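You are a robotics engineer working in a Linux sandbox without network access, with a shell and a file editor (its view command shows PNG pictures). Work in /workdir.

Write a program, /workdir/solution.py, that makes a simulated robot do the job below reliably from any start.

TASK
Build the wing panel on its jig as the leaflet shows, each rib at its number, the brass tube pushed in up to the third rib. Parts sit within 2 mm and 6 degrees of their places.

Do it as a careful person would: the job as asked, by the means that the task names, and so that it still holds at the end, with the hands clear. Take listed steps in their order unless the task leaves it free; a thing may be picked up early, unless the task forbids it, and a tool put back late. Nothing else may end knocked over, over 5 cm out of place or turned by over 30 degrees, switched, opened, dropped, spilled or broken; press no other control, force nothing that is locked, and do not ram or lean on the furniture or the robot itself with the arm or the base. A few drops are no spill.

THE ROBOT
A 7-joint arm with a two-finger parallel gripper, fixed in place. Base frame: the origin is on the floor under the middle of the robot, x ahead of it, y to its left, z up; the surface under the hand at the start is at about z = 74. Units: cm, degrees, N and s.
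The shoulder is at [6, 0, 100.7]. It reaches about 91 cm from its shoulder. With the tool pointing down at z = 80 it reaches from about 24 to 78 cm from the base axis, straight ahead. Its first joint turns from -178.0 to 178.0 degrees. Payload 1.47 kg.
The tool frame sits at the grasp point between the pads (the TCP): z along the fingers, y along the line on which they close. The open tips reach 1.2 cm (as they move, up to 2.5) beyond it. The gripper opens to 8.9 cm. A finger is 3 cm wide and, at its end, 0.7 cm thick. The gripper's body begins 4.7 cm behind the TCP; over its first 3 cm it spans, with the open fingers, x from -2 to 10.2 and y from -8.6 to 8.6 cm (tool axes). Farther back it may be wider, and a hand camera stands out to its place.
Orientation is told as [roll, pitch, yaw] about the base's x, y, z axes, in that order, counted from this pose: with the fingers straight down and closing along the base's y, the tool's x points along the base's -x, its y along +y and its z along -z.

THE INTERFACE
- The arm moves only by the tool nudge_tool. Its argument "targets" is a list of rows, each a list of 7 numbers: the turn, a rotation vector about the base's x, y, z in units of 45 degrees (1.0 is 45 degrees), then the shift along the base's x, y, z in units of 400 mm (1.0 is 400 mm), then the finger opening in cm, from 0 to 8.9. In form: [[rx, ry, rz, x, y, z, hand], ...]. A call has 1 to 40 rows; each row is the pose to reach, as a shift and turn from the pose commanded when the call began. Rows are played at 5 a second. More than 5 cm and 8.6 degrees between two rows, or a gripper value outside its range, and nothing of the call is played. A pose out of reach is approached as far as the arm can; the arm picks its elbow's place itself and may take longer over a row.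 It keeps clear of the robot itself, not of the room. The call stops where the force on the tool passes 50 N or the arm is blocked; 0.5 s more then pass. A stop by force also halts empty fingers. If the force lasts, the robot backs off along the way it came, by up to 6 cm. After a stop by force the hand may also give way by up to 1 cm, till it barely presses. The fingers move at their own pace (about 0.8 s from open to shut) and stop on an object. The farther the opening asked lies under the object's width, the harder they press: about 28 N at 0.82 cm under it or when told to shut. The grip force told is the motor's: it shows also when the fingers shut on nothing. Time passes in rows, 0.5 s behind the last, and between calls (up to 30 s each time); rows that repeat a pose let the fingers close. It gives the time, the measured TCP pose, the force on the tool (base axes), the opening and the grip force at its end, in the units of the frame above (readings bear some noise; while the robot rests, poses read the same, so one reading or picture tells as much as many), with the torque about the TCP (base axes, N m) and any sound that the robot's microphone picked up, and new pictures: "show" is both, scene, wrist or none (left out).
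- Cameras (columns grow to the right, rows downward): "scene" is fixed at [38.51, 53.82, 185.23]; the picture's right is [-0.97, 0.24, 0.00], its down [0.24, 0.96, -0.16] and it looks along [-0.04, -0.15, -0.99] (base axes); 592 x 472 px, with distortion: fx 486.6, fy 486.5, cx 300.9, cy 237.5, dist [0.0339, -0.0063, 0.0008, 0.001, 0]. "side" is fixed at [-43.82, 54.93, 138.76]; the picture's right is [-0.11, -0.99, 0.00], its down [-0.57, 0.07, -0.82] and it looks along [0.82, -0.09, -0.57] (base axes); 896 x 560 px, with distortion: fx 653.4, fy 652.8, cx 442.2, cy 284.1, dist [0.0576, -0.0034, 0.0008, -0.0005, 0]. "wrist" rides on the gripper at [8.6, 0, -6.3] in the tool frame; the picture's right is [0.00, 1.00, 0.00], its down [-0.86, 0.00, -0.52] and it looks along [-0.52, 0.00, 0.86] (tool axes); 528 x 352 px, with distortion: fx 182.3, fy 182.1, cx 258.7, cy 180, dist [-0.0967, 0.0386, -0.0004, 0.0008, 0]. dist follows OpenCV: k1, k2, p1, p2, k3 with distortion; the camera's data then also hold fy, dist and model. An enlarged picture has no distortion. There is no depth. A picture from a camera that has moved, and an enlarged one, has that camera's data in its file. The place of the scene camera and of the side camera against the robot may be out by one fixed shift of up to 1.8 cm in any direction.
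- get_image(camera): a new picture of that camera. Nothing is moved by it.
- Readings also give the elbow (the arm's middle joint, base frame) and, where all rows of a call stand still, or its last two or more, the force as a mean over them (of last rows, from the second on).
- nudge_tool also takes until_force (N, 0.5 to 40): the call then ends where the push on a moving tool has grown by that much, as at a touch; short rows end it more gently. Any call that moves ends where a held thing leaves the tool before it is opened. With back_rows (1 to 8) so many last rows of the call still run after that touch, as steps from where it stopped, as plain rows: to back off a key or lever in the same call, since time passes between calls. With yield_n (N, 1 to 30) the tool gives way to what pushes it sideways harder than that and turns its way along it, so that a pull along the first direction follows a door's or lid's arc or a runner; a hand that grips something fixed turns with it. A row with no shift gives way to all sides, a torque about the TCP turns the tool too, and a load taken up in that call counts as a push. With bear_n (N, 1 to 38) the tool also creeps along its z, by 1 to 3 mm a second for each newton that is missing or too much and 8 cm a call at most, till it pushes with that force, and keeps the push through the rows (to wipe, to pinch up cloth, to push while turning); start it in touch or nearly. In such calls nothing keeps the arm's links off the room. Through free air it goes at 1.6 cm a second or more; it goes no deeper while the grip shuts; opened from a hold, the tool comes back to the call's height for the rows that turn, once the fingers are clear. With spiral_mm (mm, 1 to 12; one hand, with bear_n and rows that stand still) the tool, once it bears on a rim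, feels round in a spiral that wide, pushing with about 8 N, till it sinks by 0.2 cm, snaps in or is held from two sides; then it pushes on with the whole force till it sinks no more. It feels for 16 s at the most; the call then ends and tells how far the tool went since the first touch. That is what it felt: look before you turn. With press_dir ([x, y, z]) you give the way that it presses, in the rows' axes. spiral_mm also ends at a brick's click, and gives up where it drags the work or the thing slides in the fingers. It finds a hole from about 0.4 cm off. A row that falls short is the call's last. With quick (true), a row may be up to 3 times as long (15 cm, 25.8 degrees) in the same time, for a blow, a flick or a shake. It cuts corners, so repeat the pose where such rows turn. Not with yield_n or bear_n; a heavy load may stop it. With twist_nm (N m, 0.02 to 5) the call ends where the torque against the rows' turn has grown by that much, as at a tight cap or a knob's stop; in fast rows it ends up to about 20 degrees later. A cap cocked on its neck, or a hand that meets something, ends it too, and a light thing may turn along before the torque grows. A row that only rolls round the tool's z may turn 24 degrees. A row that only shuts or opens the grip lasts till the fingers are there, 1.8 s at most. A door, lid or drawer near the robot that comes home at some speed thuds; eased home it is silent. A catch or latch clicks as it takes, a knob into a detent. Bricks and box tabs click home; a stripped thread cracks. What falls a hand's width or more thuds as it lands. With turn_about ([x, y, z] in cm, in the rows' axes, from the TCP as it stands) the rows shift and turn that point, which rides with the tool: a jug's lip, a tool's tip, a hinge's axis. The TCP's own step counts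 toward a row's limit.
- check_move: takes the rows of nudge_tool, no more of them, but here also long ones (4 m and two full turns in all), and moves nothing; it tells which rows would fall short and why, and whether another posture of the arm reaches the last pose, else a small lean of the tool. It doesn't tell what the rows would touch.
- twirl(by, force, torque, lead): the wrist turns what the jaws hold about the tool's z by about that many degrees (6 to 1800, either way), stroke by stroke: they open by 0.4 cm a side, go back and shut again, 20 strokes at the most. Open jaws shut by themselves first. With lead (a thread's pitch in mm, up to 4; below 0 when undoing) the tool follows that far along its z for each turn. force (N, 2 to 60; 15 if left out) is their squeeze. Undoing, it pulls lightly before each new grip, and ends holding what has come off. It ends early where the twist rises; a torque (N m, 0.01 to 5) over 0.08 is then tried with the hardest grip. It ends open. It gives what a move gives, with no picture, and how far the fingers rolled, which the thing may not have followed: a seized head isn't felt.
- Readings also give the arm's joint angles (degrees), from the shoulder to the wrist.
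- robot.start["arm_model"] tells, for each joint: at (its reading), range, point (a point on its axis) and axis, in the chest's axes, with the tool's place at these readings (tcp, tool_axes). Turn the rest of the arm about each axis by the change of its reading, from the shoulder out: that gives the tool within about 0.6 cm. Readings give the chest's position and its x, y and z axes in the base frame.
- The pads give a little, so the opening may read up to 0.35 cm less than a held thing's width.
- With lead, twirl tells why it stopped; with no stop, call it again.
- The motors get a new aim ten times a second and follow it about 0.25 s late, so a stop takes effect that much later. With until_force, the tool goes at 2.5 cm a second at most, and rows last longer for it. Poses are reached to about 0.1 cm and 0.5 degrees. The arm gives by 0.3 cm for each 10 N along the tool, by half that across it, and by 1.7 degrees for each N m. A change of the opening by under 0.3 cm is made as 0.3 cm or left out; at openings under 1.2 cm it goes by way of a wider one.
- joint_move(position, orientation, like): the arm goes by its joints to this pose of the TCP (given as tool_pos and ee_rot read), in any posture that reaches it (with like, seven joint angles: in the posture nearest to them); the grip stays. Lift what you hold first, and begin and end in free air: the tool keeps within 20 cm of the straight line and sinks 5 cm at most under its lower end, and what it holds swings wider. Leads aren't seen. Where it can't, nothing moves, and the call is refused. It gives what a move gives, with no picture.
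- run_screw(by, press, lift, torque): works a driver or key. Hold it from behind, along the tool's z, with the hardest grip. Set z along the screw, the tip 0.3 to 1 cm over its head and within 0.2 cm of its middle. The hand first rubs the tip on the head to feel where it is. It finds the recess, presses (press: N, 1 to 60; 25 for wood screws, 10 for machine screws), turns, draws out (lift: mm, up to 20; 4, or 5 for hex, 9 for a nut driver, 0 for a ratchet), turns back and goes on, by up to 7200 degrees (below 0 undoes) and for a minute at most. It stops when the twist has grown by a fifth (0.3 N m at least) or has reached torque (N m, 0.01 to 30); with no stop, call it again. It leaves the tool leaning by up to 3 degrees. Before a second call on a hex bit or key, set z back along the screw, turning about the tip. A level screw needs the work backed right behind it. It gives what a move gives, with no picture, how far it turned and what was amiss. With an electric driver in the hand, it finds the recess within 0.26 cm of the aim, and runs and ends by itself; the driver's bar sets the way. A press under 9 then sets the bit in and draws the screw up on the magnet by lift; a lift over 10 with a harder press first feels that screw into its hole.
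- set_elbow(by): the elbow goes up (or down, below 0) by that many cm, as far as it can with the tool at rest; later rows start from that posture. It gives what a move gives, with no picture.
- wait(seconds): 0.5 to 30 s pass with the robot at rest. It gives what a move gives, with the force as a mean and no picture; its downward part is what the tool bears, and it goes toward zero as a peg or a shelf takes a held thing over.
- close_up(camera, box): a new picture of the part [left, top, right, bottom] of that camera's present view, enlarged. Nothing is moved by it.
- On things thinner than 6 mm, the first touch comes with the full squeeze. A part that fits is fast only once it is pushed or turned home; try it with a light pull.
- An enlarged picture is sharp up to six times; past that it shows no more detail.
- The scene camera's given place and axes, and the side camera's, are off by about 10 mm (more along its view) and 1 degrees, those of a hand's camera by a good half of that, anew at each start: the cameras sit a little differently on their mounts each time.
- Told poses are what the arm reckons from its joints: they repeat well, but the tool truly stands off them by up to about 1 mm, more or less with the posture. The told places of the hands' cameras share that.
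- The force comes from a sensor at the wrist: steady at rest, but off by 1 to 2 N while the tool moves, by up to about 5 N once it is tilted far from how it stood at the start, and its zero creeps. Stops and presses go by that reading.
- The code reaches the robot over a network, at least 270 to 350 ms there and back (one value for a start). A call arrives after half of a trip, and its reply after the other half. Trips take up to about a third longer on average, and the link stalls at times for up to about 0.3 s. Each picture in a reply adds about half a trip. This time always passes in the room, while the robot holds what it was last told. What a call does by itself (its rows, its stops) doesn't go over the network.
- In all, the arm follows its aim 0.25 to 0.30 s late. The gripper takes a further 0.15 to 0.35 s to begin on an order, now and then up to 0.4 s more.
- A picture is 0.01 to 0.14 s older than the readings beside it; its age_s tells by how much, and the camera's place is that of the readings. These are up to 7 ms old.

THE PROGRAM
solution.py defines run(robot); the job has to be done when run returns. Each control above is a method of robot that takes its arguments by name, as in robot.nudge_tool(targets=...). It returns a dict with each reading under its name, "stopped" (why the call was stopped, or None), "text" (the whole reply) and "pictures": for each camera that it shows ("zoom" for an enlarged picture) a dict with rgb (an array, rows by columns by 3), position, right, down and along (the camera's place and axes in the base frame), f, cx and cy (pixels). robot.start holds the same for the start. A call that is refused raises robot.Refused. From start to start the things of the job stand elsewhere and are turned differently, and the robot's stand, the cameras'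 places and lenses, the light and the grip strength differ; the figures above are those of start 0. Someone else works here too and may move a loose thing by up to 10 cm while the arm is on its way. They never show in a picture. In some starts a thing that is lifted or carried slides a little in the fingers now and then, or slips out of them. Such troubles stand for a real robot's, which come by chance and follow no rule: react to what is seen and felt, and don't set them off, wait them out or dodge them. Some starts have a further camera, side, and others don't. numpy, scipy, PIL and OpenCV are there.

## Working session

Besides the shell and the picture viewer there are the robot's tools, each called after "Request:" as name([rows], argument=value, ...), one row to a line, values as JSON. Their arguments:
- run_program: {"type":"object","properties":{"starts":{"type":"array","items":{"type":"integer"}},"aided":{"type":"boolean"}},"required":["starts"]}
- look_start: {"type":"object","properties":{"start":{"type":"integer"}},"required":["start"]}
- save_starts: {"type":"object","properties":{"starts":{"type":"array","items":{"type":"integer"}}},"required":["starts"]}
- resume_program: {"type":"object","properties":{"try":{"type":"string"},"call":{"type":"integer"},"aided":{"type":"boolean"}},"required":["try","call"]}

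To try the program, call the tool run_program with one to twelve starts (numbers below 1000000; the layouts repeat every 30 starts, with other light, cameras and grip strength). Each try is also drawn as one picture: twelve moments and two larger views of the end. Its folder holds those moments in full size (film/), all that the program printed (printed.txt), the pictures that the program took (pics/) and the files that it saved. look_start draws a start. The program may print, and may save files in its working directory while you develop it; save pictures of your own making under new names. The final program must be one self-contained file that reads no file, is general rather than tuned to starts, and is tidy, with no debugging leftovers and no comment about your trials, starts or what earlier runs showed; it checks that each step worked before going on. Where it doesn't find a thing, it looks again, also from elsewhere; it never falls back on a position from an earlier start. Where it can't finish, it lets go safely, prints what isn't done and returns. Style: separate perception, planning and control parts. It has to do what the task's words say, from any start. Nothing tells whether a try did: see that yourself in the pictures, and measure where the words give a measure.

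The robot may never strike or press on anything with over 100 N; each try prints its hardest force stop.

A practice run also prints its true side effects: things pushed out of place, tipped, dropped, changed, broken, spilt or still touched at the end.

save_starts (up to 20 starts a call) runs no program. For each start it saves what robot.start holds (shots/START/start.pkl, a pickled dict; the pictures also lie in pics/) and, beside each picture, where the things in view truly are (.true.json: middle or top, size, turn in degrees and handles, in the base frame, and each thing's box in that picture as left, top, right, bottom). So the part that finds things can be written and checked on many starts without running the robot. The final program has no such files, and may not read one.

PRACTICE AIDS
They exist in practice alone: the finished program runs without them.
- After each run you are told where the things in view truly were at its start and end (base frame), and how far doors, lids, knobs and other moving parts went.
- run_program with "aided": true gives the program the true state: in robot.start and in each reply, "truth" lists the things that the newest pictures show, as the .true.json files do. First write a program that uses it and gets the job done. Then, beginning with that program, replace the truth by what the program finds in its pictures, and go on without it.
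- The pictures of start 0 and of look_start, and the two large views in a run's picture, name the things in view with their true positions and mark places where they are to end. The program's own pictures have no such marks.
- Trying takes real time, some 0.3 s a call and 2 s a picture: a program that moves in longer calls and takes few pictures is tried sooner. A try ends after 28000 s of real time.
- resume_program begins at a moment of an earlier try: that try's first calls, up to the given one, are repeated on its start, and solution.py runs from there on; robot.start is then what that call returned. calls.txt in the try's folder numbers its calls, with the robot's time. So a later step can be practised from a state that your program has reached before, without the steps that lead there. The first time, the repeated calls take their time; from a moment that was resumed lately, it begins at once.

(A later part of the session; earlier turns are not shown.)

```bash
cd /workdir; cat src/60_control.py src/70_scout.py
```

```text
# ======================================================================================
# Control
# ======================================================================================

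class Arm:
    """Moves the tool through poses given in the board's frame."""

    def __init__(self, robot):
        self.robot = robot
        self.board = np.eye(4)                  # the board's pose in the base frame
        self._read(robot.start)
        self.home = pose(self._measured[:3, 3], Rotation.from_matrix(
            np.transpose(np.dot(robot.start["arm_model"]["tool_axes"], robot.start["chest axes"]))).as_matrix())
        self._aim = self.home
        self.opening = self.width

    def _read(self, reply):
        axes = Rotation.from_euler("xyz", reply["ee_rot"], degrees=True).as_matrix() @ np.diag([-1.0, 1.0, -1.0])
        self._measured = pose(reply["tool_pos"], axes)
        self._force = np.array(reply.get("mean force", reply["wrist_force"]), float)
        self.width = reply["grip_width"]
        self.joints = reply["joint angles"]

    @property
    def tool(self):
        return inverse(self.board) @ self._measured

    @property
    def aim(self):
        return inverse(self.board) @ self._aim

    @property
    def force(self):
        return self._force @ self.board[:3, :3]

    @property
    def is_holding(self):
        return self.width > self.opening + 0.12

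    def _rows(self, goals):
        spins = Rotation.from_matrix([goal[:3, :3] @ self._aim[:3, :3].T for goal in goals]).as_rotvec(degrees=True)
        return [[float(value) for value in (*spin / 45, *(goal[:3, 3] - self._aim[:3, 3]) / 40, self.opening)]
                for spin, goal in zip(spins, goals)]

    def _play(self, goals, **options):
        """Plays one row for each pose. Tells whether they ran to their end."""
        try:
            reply = self.robot.nudge_tool(targets=self._rows(goals), **options)
        except self.robot.Refused as refusal:
            raise Trouble(f"the robot refused a move: {refusal}") from None
        self._read(reply)
        short = any(key.startswith("out of reach") for key in reply)
        if short or reply["stopped"] or "stopped" in reply["text"]:
            self._aim = self._measured
            if "left the tool" in reply["text"]:
                raise Slip("it slipped out of the fingers")
            if short:
                raise Trouble("the arm does not reach there")
            return False
        self._aim = goals[-1]
        return True

    def can_follow(self, poses):
        chosen = np.unique(np.linspace(0, len(poses) - 1, 40).round().astype(int))
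        try:
            reply = self.robot.check_move(targets=self._rows([self.board @ poses[k] for k in chosen]))
        except self.robot.Refused:
            return False
        return "would fall short" not in reply["text"]

    def follow(self, poses, stride=4.0, guard=None, rest=1):
        """Goes through the poses in rows of `stride` cm. With a guard it stops at a touch of that
        force and returns False."""
        goals, last = [], self._aim
        for goal in poses:
            goal = self.board @ goal
            distance, angle = gap(last, goal)
            count = int(np.ceil(max(distance / stride, angle / min(8.0, 4 * stride), 0.01)))
            goals += [blend(last, goal, (k + 1) / count) for k in range(count)]
            last = goal
        goals += [last] * rest
        while goals:
            count = next((k for k, goal in enumerate(goals[:40]) if gap(self._aim, goal)[1] > 165), 40)
            if not self._play(goals[:count], **({"until_force": guard} if guard else {})):
                if guard:
                    return False
                raise Trouble("the arm was stopped on its way")
            goals = goals[count:]
        return True

    def settle(self, goal, stride=2.0):
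        """Goes to a pose in free air, and takes out what is left of the error."""
        self.follow([goal], stride)
        for _ in range(2):
            distance, angle = gap(self.tool, goal)
            if distance < 0.05 and angle < 0.2:
                break
            self._aim = self._measured
            self.follow([goal], stride)

    def steer(self, point, place, guard):
        """Takes a point that rides with the tool along x to the place, in short steps that each take
        out some of the error so far. Returns False at a touch."""
        start = carry(self.tool, point)[0]
        for x in np.linspace(start, place[0], 2 + int(abs(place[0] - start) / 0.6))[1:]:
            error = (x, *place[1:]) - carry(self.tool, point)
            if not self.follow([shift(*error * (1, 0.4, 0.4)) @ self.aim], 0.3, guard):
                return False
        return True

    def change_posture(self, goal, joints):
        """Goes to a pose in free air by the joints, into the posture nearest to those joint angles."""
        goal = self.board @ goal
        angles = Rotation.from_matrix(goal[:3, :3] @ np.diag([-1.0, 1.0, -1.0])).as_euler("xyz", degrees=True)
        try:
            self._read(self.robot.joint_move(position=goal[:3, 3].tolist(), orientation=angles.tolist(), like=joints))
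        except self.robot.Refused:
            return
        self._aim = self._measured

    def set_fingers(self, opening):
        self.opening = float(np.clip(opening, 0, WIDE_OPEN))
        self._play([self._aim] * 3)
        for _ in range(3):
            before = self.width
            if abs(self.width - self.opening) < 0.1:
                break
            self._play([self._aim] * 2)
            if abs(self.width - before) < 0.06:
                break


class Pilot:
    """Takes the hand, and what it holds, from place to place."""

    def __init__(self, robot, parts):
        model = robot.start["arm_model"]
        self.arm = Arm(robot)
        self.eye = Eye(robot, self.arm)
        self.planner = Planner(model, parts)
        self._shoulder = np.array(robot.start["chest position"]) + model["point"][1]
        self.held = None        # the part in the fingers
        self.hold = None        # its pose in the tool's frame

    def set_board(self, board):
        self.arm.board = board
        self.planner.shoulder = carry(inverse(board), self._shoulder)

    def _way(self, goal):
        arm = self.arm
        twist = wrap(self.planner.twist(arm.aim) + arm.joints[-1]) - arm.joints[-1]
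        if self.held:
            return self.planner.way(arm.aim, twist, goal, arm.width, (self.held.shape, self.hold))
        return self.planner.way(arm.aim, twist, goal, WIDE_OPEN)

    def travel(self, goal):
        """Goes up, across and down to above the goal, or to the goal if that is high enough.
        An empty hand opens on the way, which clears the camera's view."""
        self.unwind()
        poses = self._way(goal)
        if poses[0][2, 3] > self.arm.aim[2, 3] + 0.3:
            self.arm.follow(poses[:1], 1.5, rest=0)
        if not self.held:
            self.arm.opening = WIDE_OPEN
        self.arm.follow(poses, 3.0 if self.held else 4.5)

    def unwind(self):
        """Takes an empty hand back to a plain posture if the arm's joints have wound up against each other."""
        arm, home = self.arm, self.planner.clear_pose()
        if not self.held and (np.abs(arm.joints[:5:2]) > (130, 100, 100)).any():
            aloft = self.planner.aloft(arm.aim)
            with contextlib.suppress(Trouble):
                arm.follow([aloft, raised(aloft, max(0.0, home[2, 3] - 6 - aloft[2, 3]))], 2.0)
            if arm.tool[2, 3] > aloft[2, 3] - 1:
                direction = bearing(carry(arm.board, home[:3, 3]) - self._shoulder)
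                arm.change_posture(home, [float(direction), 10.0, 0.0, 95.0, 0.0, 75.0, 0.0])

    def can_do(self, move):
        """Asks the robot whether the arm gets through the whole of a move."""
        grasp = move.grasp
        there, goal = grasp.tool(move.part.pose), move.target @ grasp.grip
        onward = self.planner.way(there, self.planner.twist(there), goal, grasp.width, (move.part.shape, inverse(grasp.grip)))
        return self.arm.can_follow([*self._way(there), there, *onward, goal])

    def look_from(self, target, headings, distance, leans=(0,)):
        """Brings the camera to look at the target. Tells whether that could be done."""
        tool = self.planner.viewpoint(self.eye.mount, np.array(target, float), headings, distance, leans)
        for _ in range(0 if tool is None else 2):
            with contextlib.suppress(Trouble):
                self.travel(tool)
                return True
        return False

    def jig_offset(self):
        """The jig's pose as the arm's readings have it from here."""
        view = self.eye.wide()
        bodies = [(part.shape, part.pose) for part in self.planner.parts if part.pose is not None]
        if self.held:
            bodies.append((self.held.shape, view.tool @ self.hold))
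        fit = fit_shape([view], JIG, np.eye(4), (0.08, 0.08, 0.03, 0.04, 0.04, 0.15), bodies)
        return fit.pose if fit.match > 0.4 else np.eye(4)

    def near_views(self, part, frame):
        """Enlarged pictures of a part at or under the fingers."""
        points = carry(frame, part.shape.points[::5])
        if part.kind in SMALL:
            return [self.eye.close(points)]
        ahead = carry(inverse(self.arm.tool), points)[:, 0]
        groups = [points[ahead > 1.5], points[ahead < (0 if part.kind == "rib" else 1.5)]]
        return [self.eye.close(group, 0.5) for group in groups if len(group)]


# ======================================================================================
# Looking about
# ======================================================================================

GOOD_MATCH = 0.45
SEARCH_STOPS = (24, 43, 0, -22, -40)        # along the board
THREE_SIDES = ((180, 160, 200, 135), (90, 110, 70), (0, 20, 45))


class Scout:
    """Finds the jig and the parts, and measures the parts where they sit."""

    def __init__(self, robot, pilot, parts):
        self.robot, self.pilot, self.parts = robot, pilot, parts
        self.arm, self.eye = pilot.arm, pilot.eye

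    def of_kind(self, *kinds):
        return [part for part in self.parts if part.kind in kinds]

    # ---------------------------------------------------------------- the jig

    def sight_jig(self):
        """Brings the camera over the jig and corrects the board's pose by what it sees."""
        views = [View(picture) for picture in self.robot.start["pictures"].values()]
        for distance in (30, 38, 34):
            self.pilot.set_board(find_board(views))
            self.pilot.look_from((0, 4, JIG_TOP), (90,), distance)
            view = self.eye.wide()
            fit = find_jig(view, np.eye(4))
            if fit.match > GOOD_MATCH:
                self.pilot.set_board(self.arm.board @ shift(*fit.pose[:3, 3]) @ turn("z", bearing(fit.pose[:3, 0])))
                return
            view.camera = view.told
            views = [view, View(self.robot.get_image(camera="scene")["pictures"]["scene"])]
        raise Trouble("the jig was not found")

    def calibrate(self):
        """Finds the board's exact pose and how the camera sits on the hand."""
        arm = self.arm
        sightings = []
        for x, heading, lean in ((0, 180, 0), (6, 135, 0), (0, 90, 15), (-6, 45, 0), (0, 0, 0), (0, 90, 0)):
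            if self.pilot.look_from((x, 6.5, JIG_TOP), (heading,), 21, (lean,)):
                view = self.eye.wide()
                fit = find_jig(view, np.eye(4))
                if fit.match > GOOD_MATCH:
                    sightings.append((view, fit.pose))
        if len(sightings) < 4:
            raise Trouble("the jig was not seen clearly enough")
        above = shift(0, 7, JIG_TOP + finger_reach(0) + 2) @ hand(90)
        self.pilot.travel(above)
        arm.set_fingers(0)
        arm.follow([above], 0.5, guard=4)
        if arm.follow([raised(above, -4)], 0.12, guard=3):
            raise Trouble("the jig's top was not felt")
        level = arm.tool[2, 3] - finger_reach(0) - JIG_TOP
        self.eye.mount, correction = calibrate(sightings, self.eye.mount, level)
        self.pilot.set_board(arm.board @ correction)

    # ---------------------------------------------------------------- the parts, where they are kept

    def survey_ribs(self):
        sightings = {}
        for stands in np.reshape(STANDS, (-1, 2)):
            if self.pilot.look_from((stands.mean(), 6, 1.8), (180, 160), 19, (-10, 0)):
                view = self.eye.close([(x, y, z) for x in stands for y in (-3, 15) for z in (0.6, 3)], 0.5)
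                sightings.update({x: [view] for x in stands})
        for rib, frame in name_ribs(sightings, self.of_kind("rib")).items():
            rib.pose = frame

    def survey_rods(self):
        self.pilot.look_from((0, -11, RACK_TOP), (90,), 21, (20,))
        wide = self.eye.wide()
        ends = [self.eye.close([(x * side, y, 1.5) for x in (11, 19.5) for y in (-16, -5)], 0.5) for side in (-1, 1)]
        for kind, guess in reversed(scan_rack(wide)):
            part = next((part for part in self.of_kind(kind) if part.pose is None), None)
            if part:
                fit = fit_part(ends, part, guess, resting_play(part), FURNITURE)
                if fit.match > 0.35:
                    part.pose = fit.pose

    def survey_tube(self):
        tube, = self.of_kind("tube")
        self.pilot.look_from(CRADLE, (90, 45), 17)
        view = self.eye.close(CRADLE + tube.shape.corners, 1.5)
        fit = fit_part([view], tube, shift(*CRADLE), resting_play(tube), FURNITURE)
        if fit.match > GOOD_MATCH:
            tube.pose = fit.pose

    def survey(self):
        self.survey_rods()
        self.survey_tube()
        self.survey_ribs()
        self.search(self.of_kind(*SMALL)[::-1], SEARCH_STOPS[:2])

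    # ---------------------------------------------------------------- the parts, anywhere

    def look_around(self, points, margin, distance):
        """Enlarged pictures of the points from up to three sides."""
        middle = (np.min(points, axis=0) + np.max(points, axis=0)) / 2
        return [self.eye.close(points, margin) for headings in THREE_SIDES if self.pilot.look_from(middle, headings, distance)]

    def examine(self, part, guess):
        """Looks closely at where a part is thought to be, and gives it its pose if it is there.
        If it lies off the pictures' middle, it is looked at once more."""
        for _ in range(2):
            points = carry(guess, part.shape.corners)
            views = self.look_around(points, 2.2, max(17, 0.6 * np.ptp(points, axis=0).max()))
            part.pose = locate(views, part, guess, surroundings(self.parts, part)) if len(views) > 1 else None
            if part.pose is None or np.linalg.norm((landmarks(part, part.pose) - landmarks(part, guess))[1]) < 2.5:
                break
            guess = part.pose

    def search(self, parts, stops):
        """Looks for the parts from over one stop after another."""
        for x in stops:
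            missing = [part for part in parts if part.pose is None]
            views = self.look_around([(x + dx, y, 0) for dx in (-15, 15) for y in (-17, 17)], 1, 28) if missing else []
            for part in missing if views else ():
                silhouettes, tried = Silhouettes(views, part, surroundings(self.parts)), []
                while part.pose is None and len(tried) < 3 and (guesses := silhouettes.poses(tried)):
                    self.examine(part, guesses[0])
                    tried.append(landmarks(part, guesses[0])[1])

    def find(self, part):
        """Looks for a part where it was last known to be, and then all over the bench."""
        part.pose, stops = None, SEARCH_STOPS
        if part.trace is not None:
            self.examine(part, part.trace)
            x = float(np.clip(part.trace[0, 3], min(stops), max(stops)))
            stops = [x, *sorted(stops, key=lambda stop: abs(stop - x))]
        self.search([part], stops)
        if part.pose is None:
            raise Trouble(f"the {part.name} was not found")

    # ---------------------------------------------------------------- the parts on the jig

    def inspect(self, parts):
        """Measures parts against the jig, each from two directions or more, and notes whether they are seated."""
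        points = np.vstack([carry(part.seat, part.shape.points) for part in parts])
        low, high = points[:, 0].min(), points[:, 0].max()
        stations = np.linspace(low + 4.5, high - 4.5, 2 + (len(parts) > 1)) if high - low > 15 else [(low + high) / 2]
        sides = [(45, -15), (135, -15)] if any(part.kind not in LONG for part in parts) else [(90, -15)]
        sides += [(210, 0)] if any(part.kind in LONG for part in parts) else []
        views = []
        for k, x in enumerate(stations):
            near = points[np.abs(points[:, 0] - x) < 7.5]
            for heading, lean in sides[::-1 if k % 2 else 1]:
                if self.pilot.look_from((near.min(axis=0) + near.max(axis=0)) / 2, (heading, 90), 19, (lean, 0)):
                    view = self.eye.close(near)
                    view.camera = inverse(self.pilot.jig_offset()) @ view.camera
                    views.append(view)
        for part in parts:
            spread = np.r_[0.2, 0.2, 0.2, np.minimum(3, 12 / lever_arms(part.shape))]
            spread[3] *= part.kind not in LONG
            if part.kind == "tube":
                spread *= (1, 0.3, 0.2, 0, 0.2, 0.3)
            fit = fit_part(views, part, part.seat, spread, surroundings(self.parts, part))
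            part.pose, part.trace = fit.pose if fit.match > 0.4 else None, part.seat
            part.done = is_seated(part)

    def review(self):
        """Checks all that has been seated; what seems amiss gets a second look of its own. A part
        with others seated on it can't have left its place, though a rib may have come to lean."""
        seated = [part for part in self.parts if part.done]
        if seated:
            self.inspect(seated)
        for part in reversed(seated):
            if not part.done:
                self.inspect([part])
            if not part.done and not is_askew(part) and self.pilot.planner.is_built_in(part, part.seat):
                part.pose, part.done = part.seat, True
```

```bash
cd /workdir; cat src/50_plan.py
```

```text
# ======================================================================================
# Planning: grasps and places
# ======================================================================================

UP = np.array([0.0, 0.0, 1.0])
SAFE_HEIGHT = 6.6       # what travels stays over this
SAG = 0.06              # how far a carried part may come to hang down, for each cm from the fingers
TUBE_STUB = 1.3         # the tube is let go this far short of W3, and then pushed
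TURNING_LEAN = 62       # a quarter turn begins at this lean, so that the camera ends clear of the mat
TURNING_DROP = 0.3
TURNING_YAWS = (-35, -65)       # a lying part is laid so for its quarter turn, which suits the wrist
SHOVE_RUN_UP = 0.8
OVERHANG = 1.3          # a flat rib that sticks out this far over a stand's side tips up against it
PARKING = [(33, -10), (39, -10), (28, -10), (33, -15), (-32, -15.3), (33, 13), (-32, 13)]


def hand(heading, lean=0.0):
    """The tool pointing down with its camera toward `heading`; a lean swings the tips that way."""
    return turn("z", heading) @ turn("x", 180) @ turn("y", lean)


def split_heading(tool):
    """A tool's heading, and the least tilt that takes the upright tool to it."""
    tilt = Rotation.align_vectors([tool[:3, 2]], [-UP])[0]
    return bearing(tilt.inv().apply(tool[:3, 0])), tilt.as_rotvec(degrees=True)


def lowest(bodies):
    return min(carry(frame, shape.corners if shape in (PALM, CAMERA_BODY) else shape.points)[:, 2].min()
               for shape, frame in bodies)


def raised(frame, height):
    return shift(z=height) @ frame


def drawn_back(tool, distance):
    """The pose moved as nearly upward as the plane of the pads allows."""
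    return shift(*distance * unit(UP - tool[2, 1] * tool[:3, 1])) @ tool


@dataclass
class Grasp:
    grip: np.ndarray            # the tool's pose in the part's frame
    width: float
    cost: float = 0.0
    shallow: bool = False       # whether the tips have to feel their way down to the ground
    swing: np.ndarray = None    # how the shutting pads move the part, in its own frame

    def gripped(self, frame):
        """Where a part that lay at that pose is once the pads have shut."""
        return frame if self.swing is None else frame @ self.swing

    def tool(self, frame):
        return self.gripped(frame) @ self.grip

    @property
    def span(self):
        """The room that the part takes between the open pads."""
        return self.width if self.swing is None else self.width + 0.9


@dataclass
class Move:
    action: str                 # "seat", "thread", "lay", "straighten" or "shove"
    part: Part
    grasp: Grasp
    opening: float              # of the fingers on their way to the part
    target: np.ndarray          # where the part is let go


def is_alike(move, other):
    """Whether two moves take hold of the same part in much the same way."""
    if move.part is not other.part or move.action != other.action:
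        return False
    first, second = move.grasp.grip, other.grasp.grip
    if move.action not in ("lay", "shove"):
        return np.allclose(first, second)
    tips = carry(first - second, (0, 0, finger_reach(move.grasp.width)))
    return np.linalg.norm(tips) < 0.7 and abs(first[:3, 1] @ second[:3, 1]) > 0.9


def cheapest(grasps):
    return sorted(grasps, key=lambda grasp: grasp.cost)


def pinch(tips, axes, width, cost=0.0):
    return Grasp(shift(*tips) @ axes @ shift(z=-finger_reach(width)), width, cost)


def squared(hold, planned):
    """A part's pose in the tool's frame once the pads have pressed it flat between them, as planned."""
    normal = hold[:3, :3] @ planned[1, :3]
    result = pose(hold[:3, 3], Rotation.align_vectors([(0, 1, 0)], [normal])[0].as_matrix() @ hold[:3, :3])
    result[1, 3] = planned[1, 3]
    return result


def corner_rise(lean):
    """How far the middle of a leaning finger tip lies over its lower corner."""
    return FINGER_WIDTH / 2 * abs(np.sin(np.radians(lean)))


def seating_grasps(part):
    """The grasps with which a part can be put in its place."""
    if part.kind == "rib":
        return [pinch((0, y, z + corner_rise(lean)), hand(90, lean), RIB_THICKNESS, lean / 20 + abs(y - 2.7) / 4 + z)
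                for lean in range(0, 45, 5) for y in (2.7, 3.4, 2.12, 4.5, 0.8, 6.3) for z in (0.3, 0.9)]
    if part.kind == "tube":
        return [pinch((-x, 0, -0.5), hand(180), 0.6, x) for x in (6.2, 6.45)]
    if part.kind == "mount":
        return [pinch((x, 0, z), hand(heading, lean), 2.0, abs(x) + z + abs(lean) / 20)
                for heading in (180, 0) for x in (0, 0.35, -0.35) for z in (-0.3, -0.1, 0.1) for lean in (0, 12, -12)]
    if part.kind == "servo":
        return [pinch((x, 0, 0.25), hand(heading), 1.2, abs(x)) for heading in (180, 0) for x in (0, 0.35, -0.35)]
    side = part.shape.most[1] * 2
    return [pinch((x, 0, -side / 2 - depth), hand(heading), side, abs(x) / 12 + (heading == 0) * 0.1 - depth)
            for heading in (180, 0) for x in RIB_PITCH * np.array([0, 1, -1]) for depth in (0.55, 0.2, -0.1)]


def pinches(shape, frame, axis, centre, offsets, insets, leans):
    """Yields grasps from above that shut along one axis of a shape which lies at that pose. They sit
    at the offsets from the centre, and the tips stay short of the shape's underside by the insets."""
    rise, across, reach = frame[2, :3], np.eye(3)[axis], np.ptp(shape.corners, axis=0).max() / 2 + 1
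    down = unit(rise[axis] * across - rise)
    for side, offset in itertools.product((1, -1) if abs(rise[axis]) < 0.75 else (), offsets):
        upright = pose(centre, np.c_[side * np.cross(across, down), side * across, down]) @ shift(x=offset)
        points = carry(inverse(upright), shape.points)
        depths = points[np.abs(points[:, 0]) < FINGER_WIDTH / 2, 2]
        for inset, lean in itertools.product(insets if len(depths) else (), leans):
            tips = upright @ shift(z=depths.max() - inset - corner_rise(lean)) @ turn("y", lean)
            points = carry(inverse(tips), shape.points)
            bite = points[(np.abs(points[:, 0]) < FINGER_WIDTH / 2) & (points[:, 2] < 0)]
            depth = -bite[:, 2].min(initial=0)
            if 0.17 < depth < 3.7 and (width := np.ptp(bite[:, 1])) > 0.25:
                cost = 2 * abs(offset) / reach + abs(lean) / 25 + inset + 0.4 / depth + width / 8 + 2 * abs(rise[axis])
                grip = tips @ shift(0, bite[:, 1].min() + width / 2, -finger_reach(width))
                yield Grasp(grip, width, cost, depth < 0.45)


def handling_grasps(part):
    """Grasps for taking a part, however it lies, to where it can be gripped anew."""
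    shape, frame, origin = part.shape, part.pose, np.zeros(3)
    if part.kind in LONG:
        return list(pinches(shape, frame, 1, origin, shape.most[0] * np.linspace(-0.6, 0.6, 9), (-0.3, 0.1), (0, 20, -20)))
    if part.kind in SMALL:
        return [grasp for axis in range(3) for grasp in
                pinches(shape, frame, axis, origin, 0.8 * np.arange(-4, 5), (0.15, 0.45, 0.8, 1.5), (0, 25, -25, 45, -45))]
    edges = pinches(shape, frame, 2, origin, 1.2 * np.arange(-10, 11), (0.1,), (0, 12, -12, 24, -24))
    tilt = np.degrees(np.arctan2(frame[2, 0], abs(frame[2, 2]))) * np.sign(frame[2, 2])
    swing = shift(z=1.6) @ turn("y", np.clip(tilt, -25, 25)) @ shift(z=-1.6) if abs(tilt) > 8 else None
    faces = pinches(shape, frame if swing is None else frame @ swing, 0, (0, 1.5, 0), 1.5 * np.arange(-4, 5),
                    (0.5, 0.9, 1.3, 1.75), (0, 15, -15, 30, -30)) if abs(tilt) < 65 else ()
    return [*(replace(grasp, swing=swing) for grasp in faces),
            *(replace(grasp, cost=grasp.cost + 3) for grasp in edges if grasp.width > 1.3)]


def fingers_behind(part, way):
    """Yields poses of the shut fingers from which they shove a part that way, as grasps."""
    course = shift(*landmarks(part, part.pose)[1]) @ turn("z", bearing(way))
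    points = carry(inverse(course), carry(part.pose, part.shape.points))
    for side, aside, lift in itertools.product((90, -90, 0, 180), (0, 0.9, -0.9), (0.1, 0.6)):
        half_width, half_depth = (FINGER_WIDTH / 2, 0.7) if side % 180 else (0.7, FINGER_WIDTH / 2)
        met = points[np.abs(points[:, 1] - aside) < half_width - 0.2]
        rear = met[met[:, 0] < met[:, 0].min(initial=0) + 0.5]
        if len(rear) and np.ptp(rear[:, 2]) > lift + 0.15:
            tips = course @ shift(rear[:, 0].min() - half_depth - SHOVE_RUN_UP, aside, rear[:, 2].min() + lift)
            grasp = pinch((0, 0, 0), inverse(part.pose) @ tips @ hand(side), 0)
            yield replace(grasp, shallow=np.ptp(rear[:, 2]) < 0.5)


def laid(part, axes, x=0.0, y=0.0):
    """The pose of a part that rests on the mat with its middle at that place, turned as `axes`."""
    points = carry(axes, part.shape.points)
    low, high = points.min(axis=0), points.max(axis=0)
    return shift(x - (low[0] + high[0]) / 2, y - (low[1] + high[1]) / 2, -low[2]) @ axes


def resting_axes(frame):
    """How a small part that lies so is to be laid down: with the same side up, and ready
    for a quarter turn toward upright from the +x side."""
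    axis = np.abs(frame[2, :3]).argmax()
    up, ahead = np.eye(3)[axis] * np.sign(frame[2, axis]), np.eye(3)[0 if axis == 2 else 2]
    return pose(axes=np.array([ahead, np.cross(up, ahead), up]))


def is_upright(frame):
    return resting_axes(frame)[2, 2] > 0.5


def turning_grasp(part):
    """A grasp for the quarter turn, as deep as the mat allows before and after it."""
    axes = resting_axes(part.pose)
    corners = carry(axes, part.shape.corners)
    x, _, z = corners.min(axis=0) + 0.14
    tips = (x - TURNING_DROP + corner_rise(90 - TURNING_LEAN), 0, z + corner_rise(TURNING_LEAN))
    grasp = pinch(tips, hand(180, TURNING_LEAN), np.ptp(corners[:, 1]))
    return Grasp(inverse(axes) @ grasp.grip, grasp.width)


def rests(part, frame):
    """Places, the best first, where a part that is now at that pose can be laid down to be gripped anew."""
    if part.kind == "rib":
        stands = sorted(STANDS, key=lambda x: abs(x - 20))
        tipping = [shift(x + side * (STAND_WIDTH / 2 + OVERHANG), 3.3, STAND_TOP + RIB_THICKNESS / 2) @ turn("y", -90 * side)
                   for x in stands for side in (1, -1)]
        return [shift(x, STAND_LINE, STAND_FLOOR) for x in stands] + tipping
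    if part.kind == "tube":
        return [shift(*CRADLE) @ shift(x=x) @ turn("z", yaw) for x in (-0.2, -1.3) for yaw in (0, 180)]
    if part.kind in RODS:
        return [shift(0, y, RACK_TOP + part.shape.most[2]) @ turn("z", yaw)
                for y in (-12.2, -9.1, -15.3, -5.9) for yaw in (0, 180)]
    yaws = (0, 180) if is_upright(frame) else TURNING_YAWS
    return [laid(part, turn("z", yaw) @ resting_axes(frame), x, y) for x, y in PARKING for yaw in yaws]


def parkings(part, hold, width):
    """Poses in which a part, held so by an upright tool, comes down on the open mat."""
    frames = [laid(part, pose(axes=(hand(heading) @ hold)[:3, :3]), x, y) for heading in (180, 0) for x, y in PARKING]
    return [raised(frame, max(0.0, 0.15 - lowest(finger_bodies(frame @ inverse(hold), width)))) for frame in frames]


def nearest_twin(part, frame):
    """Of the poses that look alike for this part, the one most like its seat's. A rod is taken
    to lie level across its width."""
    if part.kind in ("rib", "servo"):
        return frame
    if part.kind in LONG:
        across = unit(np.cross(UP, frame[:3, 0]))
        frame = pose(frame[:3, 3], np.c_[frame[:3, 0], across, np.cross(frame[:3, 0], across)])
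    return frame if frame[0, 0] > 0 else frame @ turn("z", 180)


def landmarks(part, frame):
    """A part's one end, its middle and its other end."""
    middle = (part.shape.least + part.shape.most) / 2
    half = (part.shape.most - part.shape.least) / 2
    return carry(frame, middle + np.outer((-1, 0, 1), half * (half == half.max())))


def displacement(part, frame, other):
    return np.linalg.norm(landmarks(part, frame) - landmarks(part, other), axis=1).max()


def is_within(part, frame, limits, angle=180):
    """Whether a part's landmarks are that near to where that pose has them, along the three axes."""
    return (part.pose is not None and gap(part.pose, frame)[1] < angle
            and (np.abs(landmarks(part, part.pose) - landmarks(part, frame)) < limits).all())


def is_in_stand(part):
    return any(is_within(part, shift(x, STAND_LINE, STAND_FLOOR), (0.3, 2.5, 0.3), 8) for x in STANDS)


def is_threaded(part):
    """Whether the part is the tube and runs through the holes of W1 and W2."""
    return part.kind == "tube" and is_within(part, part.seat, (4.2, 0.4, 0.4))


def is_askew(part):
    """Whether the part is a rib that stands in its clips, but leans."""
    return part.kind == "rib" and is_within(part, part.seat, (0.45, 0.3, 0.25), 18) and not is_seated(part)


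def is_free_to_slide(part):
    """Whether the part is one of the upper rods, which have no end stops."""
    return part.kind in RODS and part.seat[2, 3] > SLOT_FLOOR + 1


def is_seated(part):
    if part.kind == "tube":
        return is_within(part, part.seat, (0.3, 0.4, 0.4))
    return is_within(part, part.seat, (0.15 if is_free_to_slide(part) else 0.3, 0.25, 0.2), 4 if part.kind == "rib" else 5)


def is_astray(part):
    """Whether the part lies on the jig, away from its seat."""
    return (part.pose is not None and not (part.done or is_askew(part) or is_threaded(part))
            and (ground_height(*landmarks(part, part.pose)[:, :2].T) == JIG_TOP).any())


def room_among(bodies, tool, opening):
    """The gap that the gripper keeps to the bodies on its way down to the pose."""
    least = 0.5
    for distance in (0, 0.7, 1.5, 3):
        if least > 0:
            least = clearance(gripper_bodies(drawn_back(tool, distance), opening), bodies, least)
    return least


def lies_under(part, frame, others):
    lifted = [(part.shape, raised(frame, height)) for height in np.arange(0.3, 3, 0.15)]
    return clearance(lifted, [(other.shape, other.pose) for other in others], 0.1) < -0.04


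def next_probe(felt, first, span):
    """Where to feel for a seat next, or None: by the deepest try so far, on the side to which the part
    was pushed there. `felt` lists each try's place, how far it fell short, and that push."""
    if not felt:
        return first
    least = min(short for _, short, _ in felt)
    place, _, push = next(result for result in felt if result[1] < least + 0.05)
    lattice = [first + 0.08 * np.array(steps) for steps in itertools.product(*(range(-count, count + 1) for count in span))]
    fresh = [probe for probe in lattice if not any(np.allclose(probe, result[0]) for result in felt)]
    return min(fresh, key=lambda probe: np.linalg.norm(probe - place - 0.04 * np.clip(push, -1.5, 1.5)), default=None)


# ======================================================================================
# Planning: ways and moves
# ======================================================================================

class Planner:
    """Chooses views, grasps and ways, from the arm's build and from what stands on the table."""

    def __init__(self, model, parts):
        points, axes = np.array(model["point"]), np.array(model["axis"])
        self.span = np.linalg.norm(points[3] - points[1]) + np.linalg.norm(points[5] - points[3])
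        offset = np.array(model["tcp"]) - points[5]
        self.hand_length = abs(offset @ axes[6])
        self.wrist_offset = np.linalg.norm(np.cross(offset, axes[6]))
        self.shoulder = None        # known once the board is
        self.parts = parts

    # ---------------------------------------------------------------- the arm

    def twist(self, tool):
        """The tool's heading against the direction in which the arm points."""
        return wrap(split_heading(tool)[0] - bearing(tool[:3, 3] - self.shoulder))

    def reaches(self, tool):
        flange = carry(tool, (0, 0, -self.hand_length))
        inward = self.shoulder - flange
        wrist = flange + self.wrist_offset * unit(inward - (inward @ tool[:3, 2]) * tool[:3, 2])
        stretch = np.linalg.norm(wrist - self.shoulder)
        return tool[2, 2] < -0.4 and 20 < stretch < self.span - 1.3 and abs(self.twist(tool)) < 160

    def rolled(self, hold, frame):
        """A hold of the tube, rolled about its axis as far as the arm needs to take it to that pose."""
        holds = [hold @ turn("x", -roll) for roll in (0, 6, 12, 18)]
        return next((rolled for rolled in holds if self.reaches(frame @ inverse(rolled))), holds[-1])

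    def clear_pose(self):
        """A pose high over the board, straight ahead of the shoulder."""
        return shift(self.shoulder[0], 0, 30) @ hand(90)

    def aloft(self, tool, load=None):
        """The pose raised, if need be, to where the hand and its load pass over everything."""
        low = lowest(gripper_bodies(tool, 2.0))
        if load:
            low = min(low, lowest([(load[0], tool @ load[1])]) - SAG * lever_arms(load[0]).max())
        return raised(tool, max(0.0, SAFE_HEIGHT - low))

    def way(self, start, twist, goal, opening, load=None):
        """Poses from `start`, where the wrist has the given twist, over everything to above the goal."""
        ends = [self.aloft(tool, load) for tool in (start, goal)]
        twists = (twist, self.twist(goal))
        headings = [bearing(tool[:3, 3] - self.shoulder) + angle for tool, angle in zip(ends, twists)]
        headings = [near + wrap(split_heading(tool)[0] - near) for tool, near in zip(ends, headings)]
        tilts = [split_heading(tool)[1] for tool in ends]
        swing = max(abs(headings[1] - headings[0]), np.linalg.norm(tilts[1] - tilts[0]))
        count = 2 + int(max(gap(*ends)[0] / 8, swing / 15))
        for bow in (0, -4, 4, -8, -14):
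            poses = []
            for share in np.linspace(0, 1, count):
                place = ends[0][:3, 3] * (1 - share) + ends[1][:3, 3] * share + (0, bow * np.sin(np.pi * share), 0)
                tilt = motion(np.r_[0, 0, 0, tilts[0] * (1 - share) + tilts[1] * share])
                tool = shift(*place) @ tilt @ hand(headings[0] * (1 - share) + headings[1] * share)
                poses.append(self.aloft(tool, load))
            bodies = [body for tool in poses[1:-1] for body in gripper_bodies(tool, opening)]
            bodies += [(load[0], tool @ load[1]) for tool in poses[1:-1] if load]
            if clearance(bodies, [(KEEP_OUT, np.eye(4))]) > 0.3:
                break
        return poses

    def viewpoint(self, mount, target, headings, distance, leans):
        """A free pose from which the camera looks at the target, for the first heading that has one."""
        for heading, lean, extra in itertools.product(headings, (*leans, 15, 30, 42), (0, 4)):
            axes = hand(heading, lean)
            tool = self.aloft(shift(*(target - carry(axes @ mount, (0, 0, distance + extra)))) @ axes)
            if self.reaches(tool) and clearance(gripper_bodies(tool, WIDE_OPEN), [(KEEP_OUT, np.eye(4))]) > 0.5:
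                return tool
        return None

    # ---------------------------------------------------------------- room

    def room(self, part, tool, opening):
        return room_among(surroundings(self.parts, part), tool, opening)

    def has_room(self, part, tool, opening, least):
        return self.reaches(tool) and self.reaches(raised(tool, 6)) and self.room(part, tool, opening) > least

    def widest_opening(self, part, tool, width, spare):
        """The opening that leaves most room on both sides of the fingers, and that room."""
        room, opening = max((min(extra / 2, self.room(part, tool, width + extra)), width + extra) for extra in spare)
        return opening, room

    def unplaced(self, without):
        return [part for part in self.parts if part is not without and part.pose is not None and not part.done]

    def is_built_in(self, part, frame):
        """Whether that pose is about the part's seat, and a part of a later step is seated on it."""
        later = [other for other in self.parts[self.parts.index(part) + 1:] if other.done]
        return displacement(part, frame, part.seat) < 1 and lies_under(part, frame, later)

    def is_pinned(self, part):
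        """Whether the part can't be lifted without lifting another."""
        if part.kind != "tube" and displacement(part, part.pose, part.seat) < 1:
            return self.is_built_in(part, part.pose) or lies_under(part, part.pose, self.unplaced(part))
        return lies_under(part, part.pose, [other for other in self.parts if other is not part and other.pose is not None])

    def vacant(self, part, targets, ignored=None):
        """Those of the targets that are free; first those that leave room for the fingers beside the other loose parts."""
        others = [(other.shape, other.pose) for other in self.unplaced(part) if other is not ignored]
        gaps = [(clearance([(part.shape, target)], others, 2.2), target) for target in targets
                if clearance([(part.shape, target)], FURNITURE, 0.1) > -0.05]
        return [target for room, target in sorted(gaps, key=lambda pair: -pair[0]) if room > (0.2 if part.kind == "rib" else 2.1)]

    # ---------------------------------------------------------------- moves

    def openings(self, part, grasps, least):
        """Yields the grasps that leave the fingers that much room, the best first, each with its opening."""
        for grasp in cheapest(grasps):
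            tool = drawn_back(grasp.tool(part.pose), 0.2 * grasp.shallow)
            if self.has_room(part, tool, grasp.span, least):
                opening, room = self.widest_opening(part, tool, grasp.span, (1.3, 0.9, 0.6, 0.4))
                if room > least:
                    yield grasp, opening

    def transfers(self, action, part, grasps, targets, least):
        """Yields the moves that take a part to one of the targets or, without any, to the open mat."""
        for grasp, opening in self.openings(part, grasps, least):
            for target in self.vacant(part, parkings(part, inverse(grasp.grip), grasp.width)) if targets is None else targets:
                if self.has_room(part, drawn_back(target @ grasp.grip, 0.2 * grasp.shallow), grasp.width + 0.5, least / 2):
                    yield Move(action, part, grasp, opening, target)
                    break

    def straightenings(self, part):
        """Yields moves that pinch a leaning rib upright where it stands."""
        grasps = [replace(grasp, swing=inverse(part.pose) @ part.seat) for grasp in seating_grasps(part)]
        for grasp, opening in self.openings(part, grasps, 0.1):
            yield Move("straighten", part, grasp, opening, part.seat)

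    def rightings(self, part):
        """Yields moves that give a small part a quarter turn toward upright, if it lies flat."""
        axes = resting_axes(part.pose)
        yaw = turn("z", bearing(part.pose[:3, :3] @ axes[0, :3]))
        if not is_upright(part.pose) and gap(pose(axes=part.pose[:3, :3]), yaw @ axes)[1] < 15:
            spots = [laid(part, yaw @ turn("y", -90) @ axes, x, y) for x, y in PARKING]
            targets = [raised(spot, TURNING_DROP) for spot in self.vacant(part, spots)]
            yield from self.transfers("lay", part, [turning_grasp(part)], targets, 0.05)

    def clearings(self, part, grasps, movable, places=()):
        """Yields moves that take some of the movable parts from over a part, from where a grasp
        of it needs room, or from places where it might be laid."""
        fixed = surroundings([other for other in self.parts if other not in movable], part)
        tools = ((grasp.tool(part.pose), grasp) for grasp in cheapest(grasps))
        fingers = (finger_bodies(tool, grasp.span + 1.3) for tool, grasp in tools
                   if self.reaches(tool) and room_among(fixed, drawn_back(tool, 0.2 * grasp.shallow), grasp.span + 0.6) > 0.22)
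        frames = [*places, *(raised(part.pose, height) for height in (0, 0.5, 1))]
        needed = [(part.shape, frame) for frame in frames] + next(fingers, [])

        def leeway(other, frame):
            return clearance([(other.shape, frame)], needed, 0.35)

        for other in movable:
            if leeway(other, other.pose) < 0.2 and not self.is_pinned(other):
                spots = rests(other, other.pose)
                if other.kind in RODS:
                    lines = sorted([other.pose[1, 3], *np.arange(-15.8, -5.2, 0.7)], key=lambda y: abs(y - other.pose[1, 3]))
                    spots = [shift(x, y, RACK_TOP + other.shape.most[2]) for y in lines if y < -5.2 for x in (0, -4.7, 4.7)]
                spots = [spot for spot in self.vacant(other, spots, part) if leeway(other, spot) > 0.25]
                yield from self.transfers("lay", other, handling_grasps(other), spots, 0.1)

    def shoves(self, part, grasps):
        """Yields moves that slide a part, before the shut fingers, to where one of its best grasps has room;
        without any grasps, just as far as it will go."""
        others, grasps = surroundings(self.parts, part), cheapest(grasps)[:12]
        first, _, last = landmarks(part, part.pose)
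        for distance, angle in itertools.product((1, 2, 4, 7, 11) if grasps else (14, 7, 3), (90, 270, 180, 0)):
            way = turn("z", bearing(last - first) + angle)[:3, 0]
            frames = [shift(*length * way) @ part.pose for length in np.arange(distance, -0.1, -0.5)]
            if (np.abs(landmarks(part, frames[0])[1, :2]) < (BENCH_END - 5, 16)).all() \
                    and clearance([(part.shape, raised(frame, 0.15)) for frame in frames], others, 0.1) > -0.06 \
                    and (not grasps or any(self.has_room(part, drawn_back(grasp.tool(frames[0]), 0.2), grasp.span + 0.9, 0.22)
                                           for grasp in grasps)):
                clear = (grasp for grasp in fingers_behind(part, way)
                         if all(self.has_room(part, raised(grasp.tool(frame), 0.2), 0, 0.1) for frame in frames[::-1]))
                for grasp in itertools.islice(clear, 1):
                    yield Move("shove", part, grasp, 0.0, shift(*SHOVE_RUN_UP * way) @ frames[0])

    def moves(self, part):
        """Yields the moves that bring a part nearer to its seat, the best first."""
        if is_askew(part):
            yield from self.straightenings(part)
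        if self.is_built_in(part, part.pose):
            return
        action, seat = ("thread", shift(x=-TUBE_STUB) @ part.seat) if part.kind == "tube" else ("seat", part.seat)
        is_due = all(other.done for other in self.parts[:self.parts.index(part)])
        grasps, pinned = handling_grasps(part), self.is_pinned(part)
        elsewhere = [rest for rest in self.vacant(part, rests(part, part.pose))
                     if displacement(part, nearest_twin(part, rest), part.pose) > 1]
        elsewhere.sort(key=lambda rest: sum(displacement(part, rest, old) < 1 for old in part.visited[1:]))
        for least in () if pinned else (0.22, 0.07):
            if is_due and (part.kind != "rib" or is_in_stand(part)):
                yield from self.transfers(action, part, seating_grasps(part), [seat], least)
            if part.kind in SMALL:
                yield from self.rightings(part)
            yield from self.transfers("lay", part, grasps, elsewhere, least)
            yield from self.clearings(part, grasps, self.unplaced(part))
        if pinned:
            yield from self.clearings(part, grasps, self.unplaced(part))
        else:
            small = [other for other in self.unplaced(part) if other.kind in SMALL]
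            yield from self.clearings(part, [], small, rests(part, part.pose) if part.kind == "rib" else ())
            yield from self.transfers("lay", part, grasps, None, 0.07)
        yield from self.shoves(part, grasps)
        seated = [other for other in self.parts if other.done and not self.is_built_in(other, other.seat)]
        yield from self.transfers("lay", part, grasps if pinned else [], None, 0.07)
        yield from self.clearings(part, grasps, self.unplaced(part) + seated)
        yield from self.shoves(part, [])

    def way_out(self, part, frame, hold, width):
        """A place where a held part, now at that pose, can be laid down."""
        fallback = parkings(part, hold, width)
        return next((rest for rest in self.vacant(part, rests(part, frame) + fallback)
                     if self.has_room(part, drawn_back(rest @ inverse(hold), 0.2), width + 0.5, 0)), fallback[0])
```

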